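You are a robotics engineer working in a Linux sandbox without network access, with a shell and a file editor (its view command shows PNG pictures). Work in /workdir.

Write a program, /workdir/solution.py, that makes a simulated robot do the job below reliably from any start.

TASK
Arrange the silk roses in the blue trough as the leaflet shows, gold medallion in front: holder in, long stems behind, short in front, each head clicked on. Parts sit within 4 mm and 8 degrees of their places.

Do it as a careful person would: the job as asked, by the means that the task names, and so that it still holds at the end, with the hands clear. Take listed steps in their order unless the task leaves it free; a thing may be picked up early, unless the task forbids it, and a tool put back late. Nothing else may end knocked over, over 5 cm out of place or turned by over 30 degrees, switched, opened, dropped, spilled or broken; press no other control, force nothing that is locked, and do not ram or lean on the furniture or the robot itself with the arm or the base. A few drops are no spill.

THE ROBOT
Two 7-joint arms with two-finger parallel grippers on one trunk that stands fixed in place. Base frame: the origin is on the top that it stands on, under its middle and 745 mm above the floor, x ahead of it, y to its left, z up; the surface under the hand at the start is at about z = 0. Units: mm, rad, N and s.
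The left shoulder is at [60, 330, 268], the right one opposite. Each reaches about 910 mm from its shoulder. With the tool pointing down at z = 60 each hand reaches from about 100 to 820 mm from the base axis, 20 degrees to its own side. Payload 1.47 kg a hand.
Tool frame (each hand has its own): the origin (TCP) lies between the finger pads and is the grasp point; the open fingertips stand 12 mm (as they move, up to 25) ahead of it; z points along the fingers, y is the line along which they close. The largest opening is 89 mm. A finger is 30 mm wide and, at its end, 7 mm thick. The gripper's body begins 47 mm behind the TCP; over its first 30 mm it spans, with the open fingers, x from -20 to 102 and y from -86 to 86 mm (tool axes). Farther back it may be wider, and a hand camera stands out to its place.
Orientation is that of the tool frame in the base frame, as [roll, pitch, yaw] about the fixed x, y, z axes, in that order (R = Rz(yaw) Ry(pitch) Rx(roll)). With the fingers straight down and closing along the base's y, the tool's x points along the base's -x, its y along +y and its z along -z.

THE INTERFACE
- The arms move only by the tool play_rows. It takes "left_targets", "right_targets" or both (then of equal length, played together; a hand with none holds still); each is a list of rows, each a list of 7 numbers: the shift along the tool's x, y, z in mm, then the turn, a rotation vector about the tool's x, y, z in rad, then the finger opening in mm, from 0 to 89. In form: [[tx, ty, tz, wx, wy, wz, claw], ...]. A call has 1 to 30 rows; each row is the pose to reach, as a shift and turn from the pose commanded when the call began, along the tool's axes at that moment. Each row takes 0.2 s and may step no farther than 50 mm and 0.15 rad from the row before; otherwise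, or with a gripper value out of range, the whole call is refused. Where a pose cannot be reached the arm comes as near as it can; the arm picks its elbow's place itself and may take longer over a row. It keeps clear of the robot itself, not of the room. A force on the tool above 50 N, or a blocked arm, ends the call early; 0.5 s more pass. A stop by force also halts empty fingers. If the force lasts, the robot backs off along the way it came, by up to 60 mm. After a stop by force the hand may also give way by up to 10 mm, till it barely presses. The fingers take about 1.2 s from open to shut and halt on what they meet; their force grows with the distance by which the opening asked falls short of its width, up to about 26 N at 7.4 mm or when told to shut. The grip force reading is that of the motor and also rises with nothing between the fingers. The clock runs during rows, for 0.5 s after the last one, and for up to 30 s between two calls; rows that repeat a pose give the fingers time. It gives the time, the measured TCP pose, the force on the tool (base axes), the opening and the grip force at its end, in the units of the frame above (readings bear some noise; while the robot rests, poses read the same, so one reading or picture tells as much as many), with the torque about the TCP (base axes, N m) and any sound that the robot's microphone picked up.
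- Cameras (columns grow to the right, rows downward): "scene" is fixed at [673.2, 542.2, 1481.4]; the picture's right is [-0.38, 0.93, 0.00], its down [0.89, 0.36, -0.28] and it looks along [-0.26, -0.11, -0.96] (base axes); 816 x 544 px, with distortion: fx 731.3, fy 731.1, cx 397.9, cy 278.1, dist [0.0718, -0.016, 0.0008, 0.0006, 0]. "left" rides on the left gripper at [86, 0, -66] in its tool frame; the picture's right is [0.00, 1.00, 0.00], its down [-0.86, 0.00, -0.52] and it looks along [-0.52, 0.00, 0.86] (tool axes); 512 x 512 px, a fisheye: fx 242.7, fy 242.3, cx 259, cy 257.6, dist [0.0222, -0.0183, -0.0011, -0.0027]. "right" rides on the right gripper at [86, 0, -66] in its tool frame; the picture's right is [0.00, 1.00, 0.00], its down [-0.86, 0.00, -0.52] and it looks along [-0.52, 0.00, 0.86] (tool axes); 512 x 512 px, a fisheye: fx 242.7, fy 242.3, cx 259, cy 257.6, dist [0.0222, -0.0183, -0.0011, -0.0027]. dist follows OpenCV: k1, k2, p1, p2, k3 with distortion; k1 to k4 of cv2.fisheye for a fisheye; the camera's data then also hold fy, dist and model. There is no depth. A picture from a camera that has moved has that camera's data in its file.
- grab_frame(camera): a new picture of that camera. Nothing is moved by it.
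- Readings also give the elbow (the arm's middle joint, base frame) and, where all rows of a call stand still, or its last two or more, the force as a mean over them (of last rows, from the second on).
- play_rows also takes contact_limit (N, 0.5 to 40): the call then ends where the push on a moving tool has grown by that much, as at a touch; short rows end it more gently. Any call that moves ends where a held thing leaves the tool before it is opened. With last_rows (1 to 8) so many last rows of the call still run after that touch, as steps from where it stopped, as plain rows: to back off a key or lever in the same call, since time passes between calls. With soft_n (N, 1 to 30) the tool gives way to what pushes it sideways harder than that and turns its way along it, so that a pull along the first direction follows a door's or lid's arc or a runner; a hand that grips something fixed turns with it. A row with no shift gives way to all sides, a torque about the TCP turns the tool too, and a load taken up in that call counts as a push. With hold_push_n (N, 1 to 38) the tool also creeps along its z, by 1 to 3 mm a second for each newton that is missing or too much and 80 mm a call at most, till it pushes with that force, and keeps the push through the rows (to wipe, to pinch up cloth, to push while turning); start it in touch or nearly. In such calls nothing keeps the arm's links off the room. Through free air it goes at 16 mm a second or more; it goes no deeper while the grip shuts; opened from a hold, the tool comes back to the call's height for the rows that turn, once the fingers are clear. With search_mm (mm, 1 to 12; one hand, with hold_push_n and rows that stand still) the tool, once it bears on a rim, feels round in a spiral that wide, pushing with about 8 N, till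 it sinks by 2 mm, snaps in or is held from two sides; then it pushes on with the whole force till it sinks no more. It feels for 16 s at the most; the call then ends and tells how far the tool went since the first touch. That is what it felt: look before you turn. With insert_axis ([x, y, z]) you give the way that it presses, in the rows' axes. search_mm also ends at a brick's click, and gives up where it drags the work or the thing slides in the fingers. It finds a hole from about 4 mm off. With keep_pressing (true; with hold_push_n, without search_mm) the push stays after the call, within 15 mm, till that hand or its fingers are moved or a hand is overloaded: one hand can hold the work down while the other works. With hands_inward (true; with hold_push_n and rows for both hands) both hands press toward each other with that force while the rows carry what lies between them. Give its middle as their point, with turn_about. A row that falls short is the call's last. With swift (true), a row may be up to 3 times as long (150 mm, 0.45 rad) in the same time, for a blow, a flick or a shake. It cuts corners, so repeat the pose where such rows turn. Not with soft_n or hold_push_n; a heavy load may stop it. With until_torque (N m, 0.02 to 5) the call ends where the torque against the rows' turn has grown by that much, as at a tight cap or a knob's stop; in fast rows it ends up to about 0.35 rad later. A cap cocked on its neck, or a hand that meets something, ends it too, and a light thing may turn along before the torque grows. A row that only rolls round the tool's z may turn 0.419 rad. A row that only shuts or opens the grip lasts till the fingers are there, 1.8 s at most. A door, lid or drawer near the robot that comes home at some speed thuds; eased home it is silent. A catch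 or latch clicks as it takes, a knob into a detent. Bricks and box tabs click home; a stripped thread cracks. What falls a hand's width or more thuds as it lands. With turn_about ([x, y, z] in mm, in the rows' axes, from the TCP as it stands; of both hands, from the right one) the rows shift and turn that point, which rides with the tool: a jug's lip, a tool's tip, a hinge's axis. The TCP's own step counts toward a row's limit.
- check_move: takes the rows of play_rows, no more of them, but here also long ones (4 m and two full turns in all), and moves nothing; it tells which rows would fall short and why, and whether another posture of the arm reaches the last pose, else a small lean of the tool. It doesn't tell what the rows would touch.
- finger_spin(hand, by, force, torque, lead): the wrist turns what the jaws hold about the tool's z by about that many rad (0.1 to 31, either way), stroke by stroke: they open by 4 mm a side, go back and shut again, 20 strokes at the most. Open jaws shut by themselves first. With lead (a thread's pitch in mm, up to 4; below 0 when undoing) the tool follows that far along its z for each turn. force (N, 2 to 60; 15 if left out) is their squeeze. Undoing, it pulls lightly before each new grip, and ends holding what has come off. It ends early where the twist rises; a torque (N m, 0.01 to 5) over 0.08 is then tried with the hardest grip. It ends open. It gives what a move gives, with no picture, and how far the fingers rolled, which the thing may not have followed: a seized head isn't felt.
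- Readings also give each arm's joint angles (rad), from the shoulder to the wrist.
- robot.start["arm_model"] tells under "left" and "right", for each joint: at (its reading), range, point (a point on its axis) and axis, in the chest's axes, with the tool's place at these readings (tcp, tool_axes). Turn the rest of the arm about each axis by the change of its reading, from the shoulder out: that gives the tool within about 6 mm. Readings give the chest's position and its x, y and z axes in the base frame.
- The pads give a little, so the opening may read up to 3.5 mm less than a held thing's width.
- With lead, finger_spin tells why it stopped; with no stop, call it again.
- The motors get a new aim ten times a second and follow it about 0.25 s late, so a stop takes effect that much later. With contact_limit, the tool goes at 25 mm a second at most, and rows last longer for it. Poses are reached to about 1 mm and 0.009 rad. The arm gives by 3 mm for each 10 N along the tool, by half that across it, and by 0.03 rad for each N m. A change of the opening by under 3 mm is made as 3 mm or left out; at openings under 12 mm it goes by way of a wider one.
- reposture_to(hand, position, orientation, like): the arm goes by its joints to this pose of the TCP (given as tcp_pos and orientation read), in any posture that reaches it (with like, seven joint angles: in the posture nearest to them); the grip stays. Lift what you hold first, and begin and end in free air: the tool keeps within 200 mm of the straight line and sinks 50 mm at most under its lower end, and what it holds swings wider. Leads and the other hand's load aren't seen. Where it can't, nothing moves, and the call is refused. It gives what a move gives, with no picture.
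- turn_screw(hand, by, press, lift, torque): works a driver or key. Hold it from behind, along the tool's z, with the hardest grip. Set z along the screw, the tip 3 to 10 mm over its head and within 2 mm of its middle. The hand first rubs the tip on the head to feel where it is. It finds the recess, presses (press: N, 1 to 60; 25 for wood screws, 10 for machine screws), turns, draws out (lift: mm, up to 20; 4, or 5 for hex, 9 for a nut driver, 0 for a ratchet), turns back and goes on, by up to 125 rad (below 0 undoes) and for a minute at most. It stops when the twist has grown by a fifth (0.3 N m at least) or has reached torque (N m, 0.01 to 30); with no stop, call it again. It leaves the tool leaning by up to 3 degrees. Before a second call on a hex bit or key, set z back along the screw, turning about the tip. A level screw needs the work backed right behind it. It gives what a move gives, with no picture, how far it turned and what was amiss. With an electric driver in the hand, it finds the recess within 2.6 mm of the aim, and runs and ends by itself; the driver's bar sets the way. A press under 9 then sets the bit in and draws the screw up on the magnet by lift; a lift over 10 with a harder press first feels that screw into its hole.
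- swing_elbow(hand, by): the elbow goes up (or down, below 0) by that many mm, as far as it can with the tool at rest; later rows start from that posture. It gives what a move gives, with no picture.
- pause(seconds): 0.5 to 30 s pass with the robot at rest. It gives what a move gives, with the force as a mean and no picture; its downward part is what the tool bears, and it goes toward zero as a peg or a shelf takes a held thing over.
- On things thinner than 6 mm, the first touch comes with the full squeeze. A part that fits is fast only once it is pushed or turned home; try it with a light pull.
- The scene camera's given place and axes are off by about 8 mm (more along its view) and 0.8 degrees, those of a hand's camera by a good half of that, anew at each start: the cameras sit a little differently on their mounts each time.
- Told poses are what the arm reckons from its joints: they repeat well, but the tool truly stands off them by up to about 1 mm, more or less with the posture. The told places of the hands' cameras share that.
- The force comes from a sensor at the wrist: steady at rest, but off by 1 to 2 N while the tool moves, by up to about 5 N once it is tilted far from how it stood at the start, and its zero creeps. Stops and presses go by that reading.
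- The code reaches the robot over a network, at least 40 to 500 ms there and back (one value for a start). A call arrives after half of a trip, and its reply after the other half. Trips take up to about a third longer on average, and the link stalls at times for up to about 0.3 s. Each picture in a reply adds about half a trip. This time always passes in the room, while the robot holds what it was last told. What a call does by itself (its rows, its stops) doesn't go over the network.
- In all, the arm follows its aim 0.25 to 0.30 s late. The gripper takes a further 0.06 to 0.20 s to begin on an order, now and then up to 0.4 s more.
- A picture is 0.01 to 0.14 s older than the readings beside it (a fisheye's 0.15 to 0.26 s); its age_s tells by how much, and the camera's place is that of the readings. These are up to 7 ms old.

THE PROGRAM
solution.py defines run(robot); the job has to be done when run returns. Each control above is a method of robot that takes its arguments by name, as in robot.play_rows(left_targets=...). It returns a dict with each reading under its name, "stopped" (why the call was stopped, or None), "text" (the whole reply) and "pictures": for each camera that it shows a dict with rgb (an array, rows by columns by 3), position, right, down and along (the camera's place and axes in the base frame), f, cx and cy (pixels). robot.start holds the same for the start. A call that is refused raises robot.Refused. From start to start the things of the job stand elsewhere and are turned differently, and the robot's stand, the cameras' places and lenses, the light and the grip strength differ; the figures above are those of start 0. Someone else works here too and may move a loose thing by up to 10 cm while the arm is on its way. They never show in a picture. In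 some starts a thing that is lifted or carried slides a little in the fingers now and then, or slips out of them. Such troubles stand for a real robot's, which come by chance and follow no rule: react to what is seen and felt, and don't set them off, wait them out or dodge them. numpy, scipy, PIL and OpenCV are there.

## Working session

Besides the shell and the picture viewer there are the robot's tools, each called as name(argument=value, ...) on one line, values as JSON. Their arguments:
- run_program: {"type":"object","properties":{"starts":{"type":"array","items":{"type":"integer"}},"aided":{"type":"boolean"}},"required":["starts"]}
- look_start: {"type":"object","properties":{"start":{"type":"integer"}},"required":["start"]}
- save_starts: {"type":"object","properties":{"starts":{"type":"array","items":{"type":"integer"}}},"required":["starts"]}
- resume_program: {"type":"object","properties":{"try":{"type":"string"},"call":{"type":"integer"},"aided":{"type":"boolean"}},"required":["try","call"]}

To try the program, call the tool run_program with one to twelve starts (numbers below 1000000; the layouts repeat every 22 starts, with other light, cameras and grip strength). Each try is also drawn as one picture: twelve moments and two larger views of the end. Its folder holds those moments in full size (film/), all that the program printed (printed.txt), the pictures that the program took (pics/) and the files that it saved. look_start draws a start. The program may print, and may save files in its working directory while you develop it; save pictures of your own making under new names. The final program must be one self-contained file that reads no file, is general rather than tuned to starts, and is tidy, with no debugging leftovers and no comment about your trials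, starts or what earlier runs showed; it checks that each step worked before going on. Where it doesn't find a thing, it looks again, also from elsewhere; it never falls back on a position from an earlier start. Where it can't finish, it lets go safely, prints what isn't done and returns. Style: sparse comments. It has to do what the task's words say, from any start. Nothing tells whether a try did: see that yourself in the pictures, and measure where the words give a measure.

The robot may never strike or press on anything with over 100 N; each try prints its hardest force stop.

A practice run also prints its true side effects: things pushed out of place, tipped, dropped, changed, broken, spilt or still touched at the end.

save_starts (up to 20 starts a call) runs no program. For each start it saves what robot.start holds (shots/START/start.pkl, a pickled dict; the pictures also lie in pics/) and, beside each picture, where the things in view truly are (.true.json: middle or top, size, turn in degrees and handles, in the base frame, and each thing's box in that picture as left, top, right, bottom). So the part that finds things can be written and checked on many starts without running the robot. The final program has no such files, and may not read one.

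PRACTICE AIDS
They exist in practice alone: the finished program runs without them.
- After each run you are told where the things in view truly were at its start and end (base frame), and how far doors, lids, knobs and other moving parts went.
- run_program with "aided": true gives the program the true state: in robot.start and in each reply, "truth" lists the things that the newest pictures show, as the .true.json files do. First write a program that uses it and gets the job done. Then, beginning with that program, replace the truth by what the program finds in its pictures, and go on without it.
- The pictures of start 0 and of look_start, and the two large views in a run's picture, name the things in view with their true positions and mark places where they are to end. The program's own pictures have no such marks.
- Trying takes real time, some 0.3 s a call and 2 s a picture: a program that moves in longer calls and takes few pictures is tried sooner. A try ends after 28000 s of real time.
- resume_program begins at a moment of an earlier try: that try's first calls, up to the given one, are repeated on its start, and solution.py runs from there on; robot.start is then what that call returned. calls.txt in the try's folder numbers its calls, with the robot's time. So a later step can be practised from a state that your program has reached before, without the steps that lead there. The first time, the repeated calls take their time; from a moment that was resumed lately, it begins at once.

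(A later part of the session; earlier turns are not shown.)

run_program(starts=[680,674,676,671,660,667,670,664,669,678,675,662], aided=false)

```text
start 680: the program ran to its end; ended at 826 s after 505 calls; force stops 0; side effects: none; picture: runs/067_start680/film.png
truly, at the start (base frame, mm): blue flower trough middle [388.0, 239.0, 47.0], turned 46.0 degrees; green stem holder middle [492.0, 138.0, 43.0], turned 46.0 degrees; long rose stem middle [140.0, 21.0, 73.0], turned 136.0 degrees; long rose stem middle [192.0, 74.0, 73.0], turned 136.0 degrees; long rose stem middle [245.0, 128.0, 73.0], turned 136.0 degrees; short rose stem middle [233.0, -70.0, 56.0], turned 136.0 degrees; short rose stem middle [285.0, -17.0, 56.0], turned 136.0 degrees; short rose stem middle [338.0, 37.0, 56.0], turned 136.0 degrees; white silk rose middle [643.0, 349.0, 42.0], turned 46.0 degrees; red silk rose middle [500.0, 375.0, 42.0], turned 46.0 degrees; white silk rose middle [615.0, 492.0, 42.0], turned 46.0 degrees; pink silk rose middle [586.0, 291.0, 42.0], turned 46.0 degrees; yellow silk rose middle [701.0, 408.0, 42.0], turned 46.0 degrees; pink silk rose middle [558.0, 433.0, 42.0], turned 46.0 degrees; rose leaflet middle [334.0, 631.0, 133.0], turned 56.0 degrees; brown work board middle [421.0, 208.0, 16.0], turned 46.0 degrees
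truly, at the end (base frame, mm): blue flower trough middle [389.0, 239.0, 47.0], turned 46.0 degrees; green stem holder middle [391.0, 239.0, 70.0], turned 46.0 degrees; long rose stem middle [325.0, 210.0, 108.0], turned 44.0 degrees; long rose stem middle [417.0, 305.0, 108.0], turned 46.0 degrees; long rose stem middle [371.0, 258.0, 108.0], turned 46.0 degrees; short rose stem middle [364.0, 172.0, 91.0], turned 46.0 degrees; short rose stem middle [457.0, 266.0, 91.0], turned 46.0 degrees; short rose stem middle [410.0, 219.0, 91.0], turned 45.0 degrees; white silk rose middle [325.0, 210.0, 185.0], turned 31.0 degrees; red silk rose middle [371.0, 258.0, 185.0], turned 45.0 degrees; white silk rose middle [417.0, 305.0, 185.0], turned 56.0 degrees; pink silk rose middle [364.0, 172.0, 150.0], turned 60.0 degrees; yellow silk rose middle [410.0, 219.0, 150.0], turned 34.0 degrees; pink silk rose middle [457.0, 266.0, 150.0], turned 46.0 degrees; brown work board middle [421.0, 208.0, 16.0], turned 46.0 degrees

start 674: the program ran to its end; ended at 2050 s after 1268 calls; force stops 0; side effects: none; picture: runs/067_start674/film.png
truly, at the start (base frame, mm): blue flower trough middle [311.0, 327.0, 47.0], turned 91.0 degrees; green stem holder middle [456.0, 330.0, 43.0], turned 91.0 degrees; long rose stem middle [281.0, -20.0, 22.0], turned 55.0 degrees; long rose stem middle [291.0, 72.0, 73.0], turned -179.0 degrees; long rose stem middle [289.0, 147.0, 73.0], turned -179.0 degrees; short rose stem middle [422.0, 0.0, 56.0], turned -179.0 degrees; short rose stem middle [421.0, 74.0, 56.0], turned -179.0 degrees; short rose stem middle [419.0, 149.0, 56.0], turned -179.0 degrees; white silk rose middle [411.0, 586.0, 42.0], turned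 91.0 degrees; red silk rose middle [292.0, 502.0, 42.0], turned 91.0 degrees; white silk rose middle [289.0, 666.0, 42.0], turned 91.0 degrees; pink silk rose middle [412.0, 504.0, 42.0], turned 91.0 degrees; yellow silk rose middle [409.0, 668.0, 42.0], turned 91.0 degrees; pink silk rose middle [291.0, 584.0, 42.0], turned 91.0 degrees; rose leaflet middle [9.0, 658.0, 133.0], turned 89.0 degrees; brown work board middle [356.0, 328.0, 16.0], turned 91.0 degrees
truly, at the end (base frame, mm): blue flower trough middle [311.0, 327.0, 47.0], turned 91.0 degrees; green stem holder middle [310.0, 327.0, 70.0], turned 91.0 degrees; long rose stem middle [284.0, 261.0, 108.0], turned 91.0 degrees; long rose stem middle [280.0, 392.0, 108.0], turned 91.0 degrees; long rose stem middle [283.0, 326.0, 108.0], turned 91.0 degrees; short rose stem middle [340.0, 262.0, 91.0], turned 91.0 degrees; short rose stem middle [337.0, 394.0, 91.0], turned 91.0 degrees; short rose stem middle [338.0, 327.0, 91.0], turned 90.0 degrees; white silk rose middle [284.0, 261.0, 185.0], turned 90.0 degrees; red silk rose middle [283.0, 326.0, 185.0], turned 80.0 degrees; white silk rose middle [280.0, 392.0, 185.0], turned 90.0 degrees; pink silk rose middle [340.0, 262.0, 150.0], turned 90.0 degrees; yellow silk rose middle [338.0, 327.0, 150.0], turned 90.0 degrees; pink silk rose middle [337.0, 394.0, 150.0], turned 78.0 degrees; brown work board middle [356.0, 328.0, 16.0], turned 91.0 degrees
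long stem: the stem doesn't go into its hole
long stem: the hand touched something
long stem: the stem doesn't go into its hole
letting go: the arm met something on its way

start 676: the program ran to its end; ended at 946 s after 520 calls; force stops 0; side effects: none; picture: runs/067_start676/film.png
truly, at the start (base frame, mm): blue flower trough middle [300.0, 312.0, 47.0], turned 90.0 degrees; green stem holder middle [445.0, 312.0, 43.0], turned 90.0 degrees; long rose stem middle [276.0, -19.0, 73.0], turned -180.0 degrees; long rose stem middle [276.0, 56.0, 73.0], turned -180.0 degrees; long rose stem middle [275.0, 131.0, 73.0], turned -180.0 degrees; short rose stem middle [471.0, -80.0, 11.0], turned 58.0 degrees; short rose stem middle [406.0, 57.0, 56.0], turned -180.0 degrees; short rose stem middle [405.0, 132.0, 56.0], turned -180.0 degrees; white silk rose middle [404.0, 569.0, 42.0], turned 90.0 degrees; red silk rose middle [284.0, 486.0, 42.0], turned 90.0 degrees; white silk rose middle [283.0, 650.0, 42.0], turned 90.0 degrees; pink silk rose middle [404.0, 487.0, 42.0], turned 90.0 degrees; yellow silk rose middle [403.0, 651.0, 42.0], turned 90.0 degrees; pink silk rose middle [284.0, 568.0, 42.0], turned 90.0 degrees; brown work board middle [345.0, 312.0, 16.0], turned 90.0 degrees
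truly, at the end (base frame, mm): blue flower trough middle [300.0, 312.0, 47.0], turned 90.0 degrees; green stem holder middle [302.0, 313.0, 70.0], turned 90.0 degrees; long rose stem middle [275.0, 246.0, 108.0], turned 88.0 degrees; long rose stem middle [274.0, 379.0, 108.0], turned 91.0 degrees; long rose stem middle [274.0, 313.0, 108.0], turned 91.0 degrees; short rose stem middle [330.0, 247.0, 91.0], turned -91.0 degrees; short rose stem middle [330.0, 378.0, 91.0], turned 90.0 degrees; short rose stem middle [330.0, 313.0, 91.0], turned 90.0 degrees; white silk rose middle [275.0, 246.0, 185.0], turned 92.0 degrees; red silk rose middle [274.0, 313.0, 185.0], turned 92.0 degrees; white silk rose middle [274.0, 379.0, 185.0], turned 92.0 degrees; pink silk rose middle [330.0, 247.0, 150.0], turned 93.0 degrees; yellow silk rose middle [330.0, 313.0, 150.0], turned 93.0 degrees; pink silk rose middle [330.0, 378.0, 150.0], turned 92.0 degrees; brown work board middle [345.0, 312.0, 16.0], turned 90.0 degrees
holder: the hand touched something

start 671: the program ran to its end; ended at 773 s after 459 calls; force stops 0; side effects: none; picture: runs/067_start671/film.png
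truly, at the start (base frame, mm): blue flower trough middle [263.0, 199.0, 47.0], turned -61.0 degrees; green stem holder middle [418.0, 238.0, 43.0], turned 91.0 degrees; long rose stem middle [254.0, -95.0, 73.0], turned -179.0 degrees; long rose stem middle [253.0, -20.0, 73.0], turned -179.0 degrees; long rose stem middle [252.0, 55.0, 73.0], turned -179.0 degrees; short rose stem middle [384.0, -92.0, 56.0], turned -179.0 degrees; short rose stem middle [383.0, -17.0, 56.0], turned -179.0 degrees; short rose stem middle [382.0, 58.0, 56.0], turned -179.0 degrees; white silk rose middle [373.0, 495.0, 42.0], turned 91.0 degrees; red silk rose middle [255.0, 410.0, 42.0], turned 91.0 degrees; white silk rose middle [252.0, 574.0, 42.0], turned 91.0 degrees; pink silk rose middle [375.0, 413.0, 42.0], turned 91.0 degrees; yellow silk rose middle [372.0, 577.0, 42.0], turned 91.0 degrees; pink silk rose middle [253.0, 492.0, 42.0], turned 91.0 degrees; brown work board middle [318.0, 237.0, 16.0], turned 91.0 degrees
truly, at the end (base frame, mm): blue flower trough middle [263.0, 199.0, 47.0], turned -61.0 degrees; green stem holder middle [263.0, 200.0, 70.0], turned 118.0 degrees; long rose stem middle [257.0, 273.0, 108.0], turned -63.0 degrees; long rose stem middle [319.0, 156.0, 108.0], turned -63.0 degrees; long rose stem middle [287.0, 213.0, 108.0], turned -63.0 degrees; short rose stem middle [208.0, 246.0, 91.0], turned -62.0 degrees; short rose stem middle [270.0, 129.0, 91.0], turned -62.0 degrees; short rose stem middle [239.0, 187.0, 91.0], turned -62.0 degrees; white silk rose middle [257.0, 273.0, 185.0], turned -61.0 degrees; red silk rose middle [287.0, 213.0, 185.0], turned -61.0 degrees; white silk rose middle [319.0, 156.0, 185.0], turned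 -61.0 degrees; pink silk rose middle [208.0, 246.0, 150.0], turned -20.0 degrees; yellow silk rose middle [239.0, 187.0, 150.0], turned 119.0 degrees; pink silk rose middle [270.0, 129.0, 150.0], turned 119.0 degrees; brown work board middle [318.0, 237.0, 16.0], turned 91.0 degrees

start 660: the program ran to its end; ended at 756 s after 448 calls; force stops 0; side effects: none; picture: runs/067_start660/film.png
truly, at the start (base frame, mm): blue flower trough middle [280.0, 357.0, 47.0], turned 123.0 degrees; green stem holder middle [439.0, 349.0, 43.0], turned 93.0 degrees; long rose stem middle [286.0, 11.0, 73.0], turned -177.0 degrees; long rose stem middle [282.0, 86.0, 73.0], turned -177.0 degrees; long rose stem middle [279.0, 161.0, 73.0], turned -177.0 degrees; short rose stem middle [416.0, 17.0, 56.0], turned -177.0 degrees; short rose stem middle [412.0, 92.0, 56.0], turned -177.0 degrees; short rose stem middle [408.0, 167.0, 56.0], turned -177.0 degrees; white silk rose middle [386.0, 604.0, 42.0], turned 93.0 degrees; red silk rose middle [270.0, 516.0, 42.0], turned 93.0 degrees; white silk rose middle [262.0, 679.0, 42.0], turned 93.0 degrees; pink silk rose middle [390.0, 522.0, 42.0], turned 93.0 degrees; yellow silk rose middle [382.0, 686.0, 42.0], turned 93.0 degrees; pink silk rose middle [266.0, 598.0, 42.0], turned 93.0 degrees; brown work board middle [339.0, 344.0, 16.0], turned 93.0 degrees
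truly, at the end (base frame, mm): blue flower trough middle [280.0, 357.0, 47.0], turned 123.0 degrees; green stem holder middle [280.0, 359.0, 70.0], turned 123.0 degrees; long rose stem middle [292.0, 287.0, 108.0], turned 125.0 degrees; long rose stem middle [221.0, 400.0, 108.0], turned 124.0 degrees; long rose stem middle [257.0, 344.0, 108.0], turned 123.0 degrees; short rose stem middle [340.0, 318.0, 91.0], turned 122.0 degrees; short rose stem middle [268.0, 430.0, 91.0], turned 123.0 degrees; short rose stem middle [303.0, 373.0, 91.0], turned 123.0 degrees; white silk rose middle [292.0, 287.0, 185.0], turned 123.0 degrees; red silk rose middle [257.0, 344.0, 185.0], turned 133.0 degrees; white silk rose middle [221.0, 400.0, 185.0], turned 124.0 degrees; pink silk rose middle [340.0, 318.0, 150.0], turned 123.0 degrees; yellow silk rose middle [303.0, 373.0, 150.0], turned 123.0 degrees; pink silk rose middle [268.0, 430.0, 150.0], turned 123.0 degrees; brown work board middle [339.0, 344.0, 16.0], turned 93.0 degrees; rose leaflet middle [-14.0, 673.0, 133.0], turned 87.0 degrees

start 667: the program ran to its end; ended at 739 s after 458 calls; force stops 0; side effects: none; picture: runs/067_start667/film.png
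truly, at the start (base frame, mm): blue flower trough middle [309.0, 347.0, 47.0], turned 92.0 degrees; green stem holder middle [455.0, 376.0, 43.0], turned -105.0 degrees; long rose stem middle [296.0, 17.0, 73.0], turned -178.0 degrees; long rose stem middle [293.0, 91.0, 73.0], turned -178.0 degrees; long rose stem middle [290.0, 166.0, 73.0], turned -178.0 degrees; short rose stem middle [426.0, 21.0, 56.0], turned -178.0 degrees; short rose stem middle [423.0, 96.0, 56.0], turned -178.0 degrees; short rose stem middle [420.0, 171.0, 56.0], turned -178.0 degrees; white silk rose middle [405.0, 608.0, 42.0], turned 92.0 degrees; red silk rose middle [288.0, 522.0, 42.0], turned 92.0 degrees; white silk rose middle [282.0, 685.0, 42.0], turned 92.0 degrees; pink silk rose middle [408.0, 526.0, 42.0], turned 92.0 degrees; yellow silk rose middle [402.0, 690.0, 42.0], turned 92.0 degrees; pink silk rose middle [285.0, 604.0, 42.0], turned 92.0 degrees; brown work board middle [354.0, 349.0, 16.0], turned 92.0 degrees
truly, at the end (base frame, mm): blue flower trough middle [309.0, 347.0, 47.0], turned 92.0 degrees; green stem holder middle [308.0, 348.0, 70.0], turned -88.0 degrees; long rose stem middle [283.0, 280.0, 108.0], turned 93.0 degrees; long rose stem middle [277.0, 413.0, 108.0], turned 93.0 degrees; long rose stem middle [280.0, 346.0, 108.0], turned 92.0 degrees; short rose stem middle [339.0, 284.0, 91.0], turned 93.0 degrees; short rose stem middle [333.0, 415.0, 91.0], turned 93.0 degrees; short rose stem middle [336.0, 349.0, 91.0], turned 95.0 degrees; white silk rose middle [283.0, 280.0, 185.0], turned 92.0 degrees; red silk rose middle [280.0, 346.0, 185.0], turned 92.0 degrees; white silk rose middle [277.0, 413.0, 185.0], turned 92.0 degrees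; pink silk rose middle [339.0, 284.0, 150.0], turned 93.0 degrees; yellow silk rose middle [336.0, 349.0, 150.0], turned 93.0 degrees; pink silk rose middle [333.0, 415.0, 150.0], turned 92.0 degrees; brown work board middle [354.0, 349.0, 16.0], turned 92.0 degrees; rose leaflet middle [32.0, 658.0, 133.0], turned 96.0 degrees

start 670: the program ran to its end; ended at 1018 s after 541 calls; force stops 0; side effects: none; picture: runs/067_start670/film.png
truly, at the start (base frame, mm): blue flower trough middle [257.0, 328.0, 47.0], turned -75.0 degrees; green stem holder middle [421.0, 311.0, 43.0], turned 92.0 degrees; long rose stem middle [262.0, -25.0, 73.0], turned -178.0 degrees; long rose stem middle [260.0, 50.0, 73.0], turned -178.0 degrees; long rose stem middle [257.0, 125.0, 73.0], turned -178.0 degrees; short rose stem middle [392.0, -20.0, 56.0], turned -178.0 degrees; short rose stem middle [390.0, 54.0, 56.0], turned -178.0 degrees; short rose stem middle [387.0, 129.0, 56.0], turned -178.0 degrees; white silk rose middle [372.0, 566.0, 42.0], turned 92.0 degrees; red silk rose middle [255.0, 480.0, 42.0], turned 92.0 degrees; white silk rose middle [249.0, 644.0, 42.0], turned 92.0 degrees; pink silk rose middle [375.0, 484.0, 42.0], turned 92.0 degrees; yellow silk rose middle [369.0, 648.0, 42.0], turned 92.0 degrees; pink silk rose middle [252.0, 562.0, 42.0], turned 92.0 degrees; rose leaflet middle [24.0, 654.0, 133.0], turned 90.0 degrees; brown work board middle [321.0, 307.0, 16.0], turned 92.0 degrees
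truly, at the end (base frame, mm): blue flower trough middle [257.0, 328.0, 47.0], turned -75.0 degrees; green stem holder middle [257.0, 328.0, 70.0], turned 105.0 degrees; long rose stem middle [266.0, 399.0, 108.0], turned -76.0 degrees; long rose stem middle [301.0, 271.0, 108.0], turned -74.0 degrees; long rose stem middle [284.0, 336.0, 108.0], turned -71.0 degrees; short rose stem middle [212.0, 384.0, 91.0], turned -74.0 degrees; short rose stem middle [248.0, 257.0, 91.0], turned -71.0 degrees; short rose stem middle [230.0, 320.0, 91.0], turned -75.0 degrees; white silk rose middle [266.0, 399.0, 185.0], turned -75.0 degrees; red silk rose middle [284.0, 336.0, 185.0], turned -75.0 degrees; white silk rose middle [301.0, 271.0, 185.0], turned -76.0 degrees; pink silk rose middle [212.0, 384.0, 150.0], turned -75.0 degrees; yellow silk rose middle [230.0, 320.0, 150.0], turned -75.0 degrees; pink silk rose middle [248.0, 257.0, 150.0], turned -76.0 degrees; brown work board middle [321.0, 307.0, 16.0], turned 92.0 degrees

start 664: the program ran to its end; ended at 820 s after 481 calls; force stops 0; side effects: none; picture: runs/067_start664/film.png
truly, at the start (base frame, mm): blue flower trough middle [257.0, 279.0, 47.0], turned 91.0 degrees; green stem holder middle [402.0, 281.0, 43.0], turned 91.0 degrees; long rose stem middle [236.0, -51.0, 73.0], turned -179.0 degrees; long rose stem middle [235.0, 24.0, 73.0], turned -179.0 degrees; long rose stem middle [234.0, 99.0, 73.0], turned -179.0 degrees; short rose stem middle [366.0, -50.0, 56.0], turned -179.0 degrees; short rose stem middle [365.0, 25.0, 56.0], turned -179.0 degrees; short rose stem middle [364.0, 100.0, 56.0], turned -179.0 degrees; white silk rose middle [360.0, 537.0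, 42.0], turned 91.0 degrees; red silk rose middle [241.0, 454.0, 42.0], turned 91.0 degrees; white silk rose middle [239.0, 618.0, 42.0], turned 91.0 degrees; pink silk rose middle [361.0, 455.0, 42.0], turned 91.0 degrees; yellow silk rose middle [359.0, 619.0, 42.0], turned 91.0 degrees; pink silk rose middle [240.0, 536.0, 42.0], turned 91.0 degrees; rose leaflet middle [-23.0, 679.0, 133.0], turned 84.0 degrees; brown work board middle [302.0, 280.0, 16.0], turned 91.0 degrees
truly, at the end (base frame, mm): blue flower trough middle [257.0, 279.0, 47.0], turned 91.0 degrees; green stem holder middle [258.0, 279.0, 70.0], turned 90.0 degrees; long rose stem middle [229.0, 213.0, 108.0], turned 89.0 degrees; long rose stem middle [230.0, 344.0, 108.0], turned 88.0 degrees; long rose stem middle [229.0, 279.0, 108.0], turned 91.0 degrees; short rose stem middle [285.0, 213.0, 91.0], turned 89.0 degrees; short rose stem middle [286.0, 345.0, 91.0], turned 90.0 degrees; short rose stem middle [285.0, 279.0, 91.0], turned 89.0 degrees; white silk rose middle [229.0, 213.0, 185.0], turned 88.0 degrees; red silk rose middle [229.0, 279.0, 185.0], turned 89.0 degrees; white silk rose middle [230.0, 344.0, 185.0], turned 89.0 degrees; pink silk rose middle [285.0, 213.0, 150.0], turned 88.0 degrees; yellow silk rose middle [285.0, 279.0, 150.0], turned 88.0 degrees; pink silk rose middle [286.0, 345.0, 150.0], turned 88.0 degrees; brown work board middle [302.0, 280.0, 16.0], turned 91.0 degrees
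holder: the grip missed (holder)

start 669: the program ran to its end; ended at 795 s after 454 calls; force stops 0; side effects: none; picture: runs/067_start669/film.png
truly, at the start (base frame, mm): blue flower trough middle [303.0, 331.0, 47.0], turned 87.0 degrees; green stem holder middle [448.0, 323.0, 43.0], turned 87.0 degrees; long rose stem middle [260.0, 3.0, 73.0], turned 177.0 degrees; long rose stem middle [264.0, 77.0, 73.0], turned 177.0 degrees; long rose stem middle [268.0, 152.0, 73.0], turned 177.0 degrees; short rose stem middle [370.0, -21.0, 56.0], turned -40.0 degrees; short rose stem middle [394.0, 70.0, 56.0], turned 177.0 degrees; short rose stem middle [396.0, 161.0, 56.0], turned 15.0 degrees; white silk rose middle [422.0, 582.0, 42.0], turned 87.0 degrees; red silk rose middle [298.0, 506.0, 42.0], turned 87.0 degrees; white silk rose middle [307.0, 670.0, 42.0], turned 87.0 degrees; pink silk rose middle [418.0, 500.0, 42.0], turned 87.0 degrees; yellow silk rose middle [427.0, 663.0, 42.0], turned 87.0 degrees; pink silk rose middle [302.0, 588.0, 42.0], turned 87.0 degrees; brown work board middle [348.0, 328.0, 16.0], turned 87.0 degrees
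truly, at the end (base frame, mm): blue flower trough middle [303.0, 331.0, 47.0], turned 87.0 degrees; green stem holder middle [302.0, 331.0, 70.0], turned 87.0 degrees; long rose stem middle [269.0, 267.0, 108.0], turned 86.0 degrees; long rose stem middle [278.0, 398.0, 108.0], turned 87.0 degrees; long rose stem middle [274.0, 333.0, 108.0], turned 86.0 degrees; short rose stem middle [325.0, 264.0, 91.0], turned 88.0 degrees; short rose stem middle [334.0, 395.0, 91.0], turned 89.0 degrees; short rose stem middle [329.0, 329.0, 91.0], turned 88.0 degrees; white silk rose middle [269.0, 267.0, 185.0], turned 87.0 degrees; red silk rose middle [274.0, 333.0, 185.0], turned 88.0 degrees; white silk rose middle [278.0, 398.0, 185.0], turned 87.0 degrees; pink silk rose middle [325.0, 264.0, 150.0], turned 87.0 degrees; yellow silk rose middle [329.0, 329.0, 150.0], turned 87.0 degrees; pink silk rose middle [334.0, 395.0, 150.0], turned 100.0 degrees; brown work board middle [348.0, 328.0, 16.0], turned 87.0 degrees

start 678: the program ran to its end; ended at 750 s after 493 calls; force stops 0; side effects: none; picture: runs/067_start678/film.png
truly, at the start (base frame, mm): blue flower trough middle [351.0, 300.0, 47.0], turned 90.0 degrees; green stem holder middle [496.0, 300.0, 43.0], turned 90.0 degrees; long rose stem middle [327.0, -30.0, 73.0], turned -180.0 degrees; long rose stem middle [327.0, 45.0, 73.0], turned -180.0 degrees; long rose stem middle [327.0, 120.0, 73.0], turned -180.0 degrees; short rose stem middle [440.0, -48.0, 56.0], turned -15.0 degrees; short rose stem middle [457.0, 45.0, 56.0], turned -180.0 degrees; short rose stem middle [457.0, 120.0, 56.0], turned -180.0 degrees; white silk rose middle [456.0, 557.0, 42.0], turned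 90.0 degrees; red silk rose middle [336.0, 475.0, 42.0], turned 90.0 degrees; white silk rose middle [336.0, 639.0, 42.0], turned 90.0 degrees; pink silk rose middle [456.0, 475.0, 42.0], turned 90.0 degrees; yellow silk rose middle [456.0, 639.0, 42.0], turned 90.0 degrees; pink silk rose middle [336.0, 557.0, 42.0], turned 90.0 degrees; brown work board middle [396.0, 300.0, 16.0], turned 90.0 degrees
truly, at the end (base frame, mm): blue flower trough middle [351.0, 300.0, 47.0], turned 90.0 degrees; green stem holder middle [352.0, 299.0, 70.0], turned 90.0 degrees; long rose stem middle [324.0, 234.0, 108.0], turned 89.0 degrees; long rose stem middle [324.0, 366.0, 108.0], turned 91.0 degrees; short rose stem middle [381.0, 233.0, 91.0], turned 90.0 degrees; short rose stem middle [379.0, 366.0, 91.0], turned 91.0 degrees; short rose stem middle [379.0, 300.0, 91.0], turned 89.0 degrees; white silk rose middle [324.0, 234.0, 185.0], turned 90.0 degrees; red silk rose middle [324.0, 300.0, 185.0], turned 90.0 degrees; white silk rose middle [324.0, 366.0, 185.0], turned 90.0 degrees; pink silk rose middle [381.0, 233.0, 150.0], turned 90.0 degrees; yellow silk rose middle [379.0, 300.0, 150.0], turned 90.0 degrees; pink silk rose middle [379.0, 366.0, 150.0], turned 90.0 degrees; brown work board middle [396.0, 300.0, 16.0], turned 90.0 degrees

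start 675: the program ran to its end; ended at 815 s after 477 calls; force stops 0; side effects: none; picture: runs/067_start675/film.png
truly, at the start (base frame, mm): blue flower trough middle [287.0, 340.0, 47.0], turned -102.0 degrees; green stem holder middle [439.0, 308.0, 43.0], turned 87.0 degrees; long rose stem middle [251.0, -11.0, 73.0], turned 177.0 degrees; long rose stem middle [255.0, 64.0, 73.0], turned 177.0 degrees; long rose stem middle [259.0, 138.0, 73.0], turned 177.0 degrees; short rose stem middle [381.0, -19.0, 56.0], turned 177.0 degrees; short rose stem middle [385.0, 56.0, 56.0], turned 177.0 degrees; short rose stem middle [389.0, 131.0, 56.0], turned 177.0 degrees; white silk rose middle [414.0, 567.0, 42.0], turned 87.0 degrees; red silk rose middle [290.0, 492.0, 42.0], turned 87.0 degrees; white silk rose middle [299.0, 656.0, 42.0], turned 87.0 degrees; pink silk rose middle [409.0, 485.0, 42.0], turned 87.0 degrees; yellow silk rose middle [419.0, 649.0, 42.0], turned 87.0 degrees; pink silk rose middle [294.0, 574.0, 42.0], turned 87.0 degrees; brown work board middle [340.0, 314.0, 16.0], turned 87.0 degrees; rose leaflet middle [33.0, 667.0, 133.0], turned 91.0 degrees
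truly, at the end (base frame, mm): blue flower trough middle [287.0, 340.0, 47.0], turned -102.0 degrees; green stem holder middle [287.0, 340.0, 70.0], turned 77.0 degrees; long rose stem middle [329.0, 398.0, 108.0], turned -103.0 degrees; long rose stem middle [300.0, 270.0, 108.0], turned -102.0 degrees; long rose stem middle [313.0, 334.0, 108.0], turned -103.0 degrees; short rose stem middle [274.0, 410.0, 91.0], turned -102.0 degrees; short rose stem middle [244.0, 281.0, 91.0], turned -102.0 degrees; short rose stem middle [260.0, 346.0, 91.0], turned -103.0 degrees; white silk rose middle [329.0, 398.0, 185.0], turned -101.0 degrees; red silk rose middle [313.0, 334.0, 185.0], turned -101.0 degrees; white silk rose middle [300.0, 270.0, 185.0], turned -101.0 degrees; pink silk rose middle [274.0, 410.0, 150.0], turned -102.0 degrees; yellow silk rose middle [260.0, 346.0, 150.0], turned -102.0 degrees; pink silk rose middle [244.0, 281.0, 150.0], turned -101.0 degrees; brown work board middle [340.0, 314.0, 16.0], turned 87.0 degrees

start 662: the program ran to its end; ended at 656 s after 449 calls; force stops 0; side effects: none; picture: runs/067_start662/film.png
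truly, at the start (base frame, mm): blue flower trough middle [305.0, 311.0, 47.0], turned 89.0 degrees; green stem holder middle [450.0, 308.0, 43.0], turned 89.0 degrees; long rose stem middle [272.0, -18.0, 73.0], turned 179.0 degrees; long rose stem middle [274.0, 57.0, 73.0], turned 179.0 degrees; long rose stem middle [276.0, 132.0, 73.0], turned 179.0 degrees; short rose stem middle [402.0, -21.0, 56.0], turned 179.0 degrees; short rose stem middle [404.0, 54.0, 56.0], turned 179.0 degrees; short rose stem middle [406.0, 129.0, 56.0], turned 179.0 degrees; white silk rose middle [416.0, 566.0, 42.0], turned 89.0 degrees; red silk rose middle [295.0, 487.0, 42.0], turned 89.0 degrees; white silk rose middle [299.0, 651.0, 42.0], turned 89.0 degrees; pink silk rose middle [414.0, 484.0, 42.0], turned 89.0 degrees; yellow silk rose middle [419.0, 648.0, 42.0], turned 89.0 degrees; pink silk rose middle [297.0, 569.0, 42.0], turned 89.0 degrees; brown work board middle [350.0, 310.0, 16.0], turned 89.0 degrees
truly, at the end (base frame, mm): blue flower trough middle [305.0, 311.0, 47.0], turned 89.0 degrees; green stem holder middle [305.0, 311.0, 70.0], turned 89.0 degrees; long rose stem middle [276.0, 247.0, 108.0], turned 89.0 degrees; long rose stem middle [278.0, 378.0, 108.0], turned 90.0 degrees; long rose stem middle [277.0, 312.0, 108.0], turned 89.0 degrees; short rose stem middle [332.0, 245.0, 91.0], turned 88.0 degrees; short rose stem middle [335.0, 377.0, 91.0], turned 88.0 degrees; short rose stem middle [333.0, 311.0, 91.0], turned 90.0 degrees; white silk rose middle [276.0, 247.0, 185.0], turned 89.0 degrees; red silk rose middle [277.0, 312.0, 185.0], turned 89.0 degrees; white silk rose middle [278.0, 378.0, 185.0], turned 89.0 degrees; pink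 silk rose middle [332.0, 245.0, 150.0], turned 88.0 degrees; yellow silk rose middle [333.0, 311.0, 150.0], turned 89.0 degrees; pink silk rose middle [335.0, 377.0, 150.0], turned 89.0 degrees; brown work board middle [350.0, 310.0, 16.0], turned 89.0 degrees
```

```bash
cd /workdir; ls runs/067_start674 | head; wc -l runs/067_start674/calls.txt; head -5 runs/067_start674/calls.txt; cat runs/067_start674/printed.txt; ls runs/067_start674/pics | wc -l; ls runs/067_start674/pics | head -4; grep -n -i "stop\|block" runs/067_start674/calls.txt | head -5
```

```text
calls.txt
film
film.png
pics
printed.txt
solution.py
1256 runs/067_start674/calls.txt
1 0.9 s play_rows
2 4.2 s play_rows
3 5.4 s play_rows
4 7.0 s play_rows
5 9.2 s reposture_to
long stem: the stem doesn't go into its hole
long stem: the hand touched something
long stem: the stem doesn't go into its hole
letting go: the arm met something on its way
298
000_left.json
000_left.png
000_right.json
000_right.png
```

View /workdir/runs/067_start674/film.png

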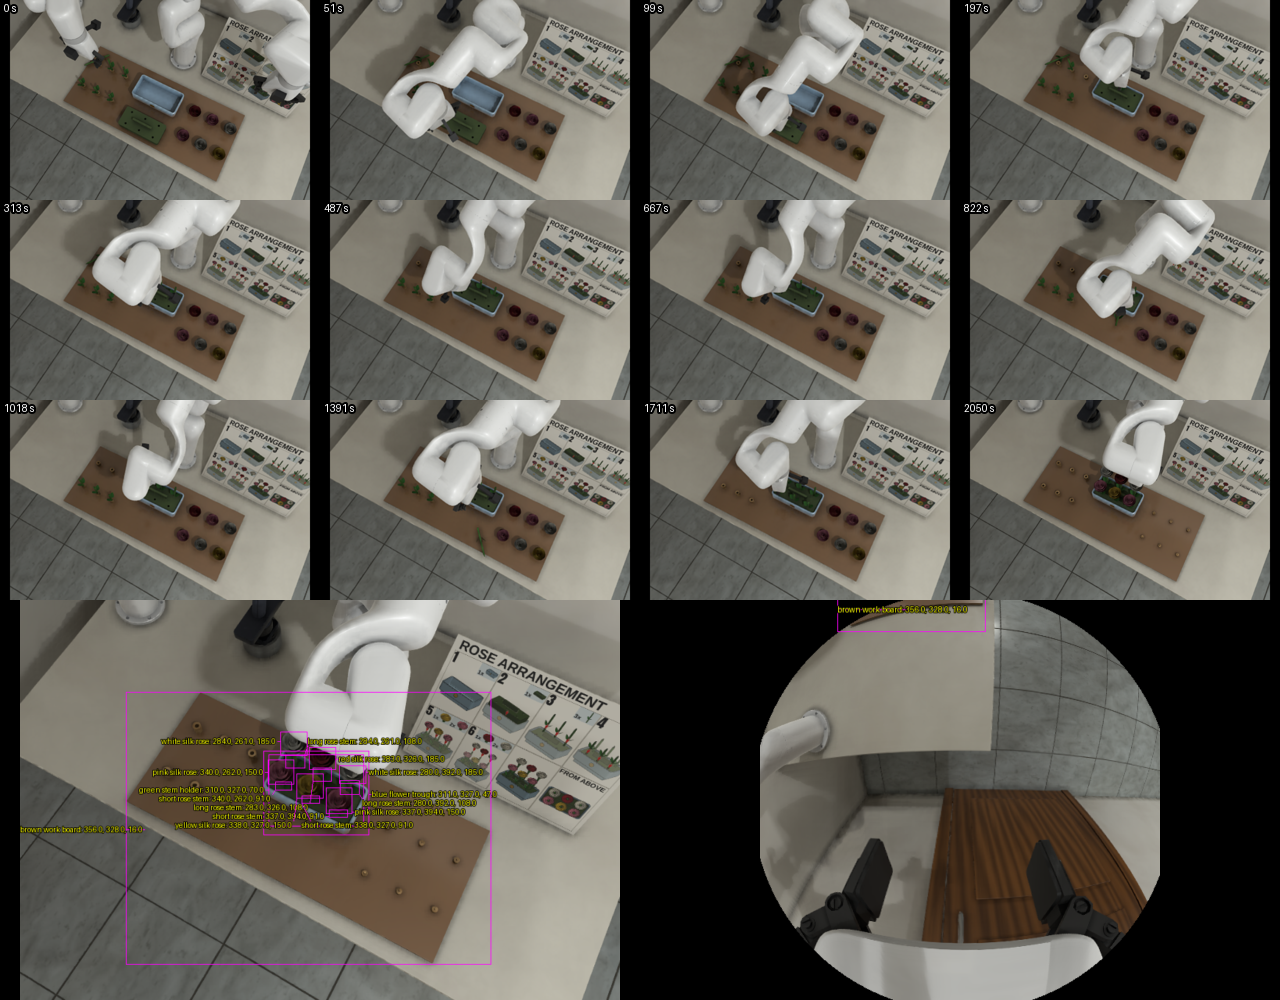

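```bash
cd /workdir; ls runs | grep 067; cat runs/067_start674/printed.txt; wc -l runs/067_start674/calls.txt solution.py dev/job.py dev/vision.py dev/motion.py; ls runs/067_start674/pics | wc -l
```

```text
067_start660
067_start662
067_start664
067_start667
067_start669
067_start670
067_start671
067_start674
067_start675
067_start676
067_start678
067_start680
long stem: the stem doesn't go into its hole
long stem: the hand touched something
long stem: the stem doesn't go into its hole
letting go: the arm met something on its way
  1256 runs/067_start674/calls.txt
  1408 solution.py
   827 dev/job.py
   405 dev/vision.py
   172 dev/motion.py
  4068 total
298
```

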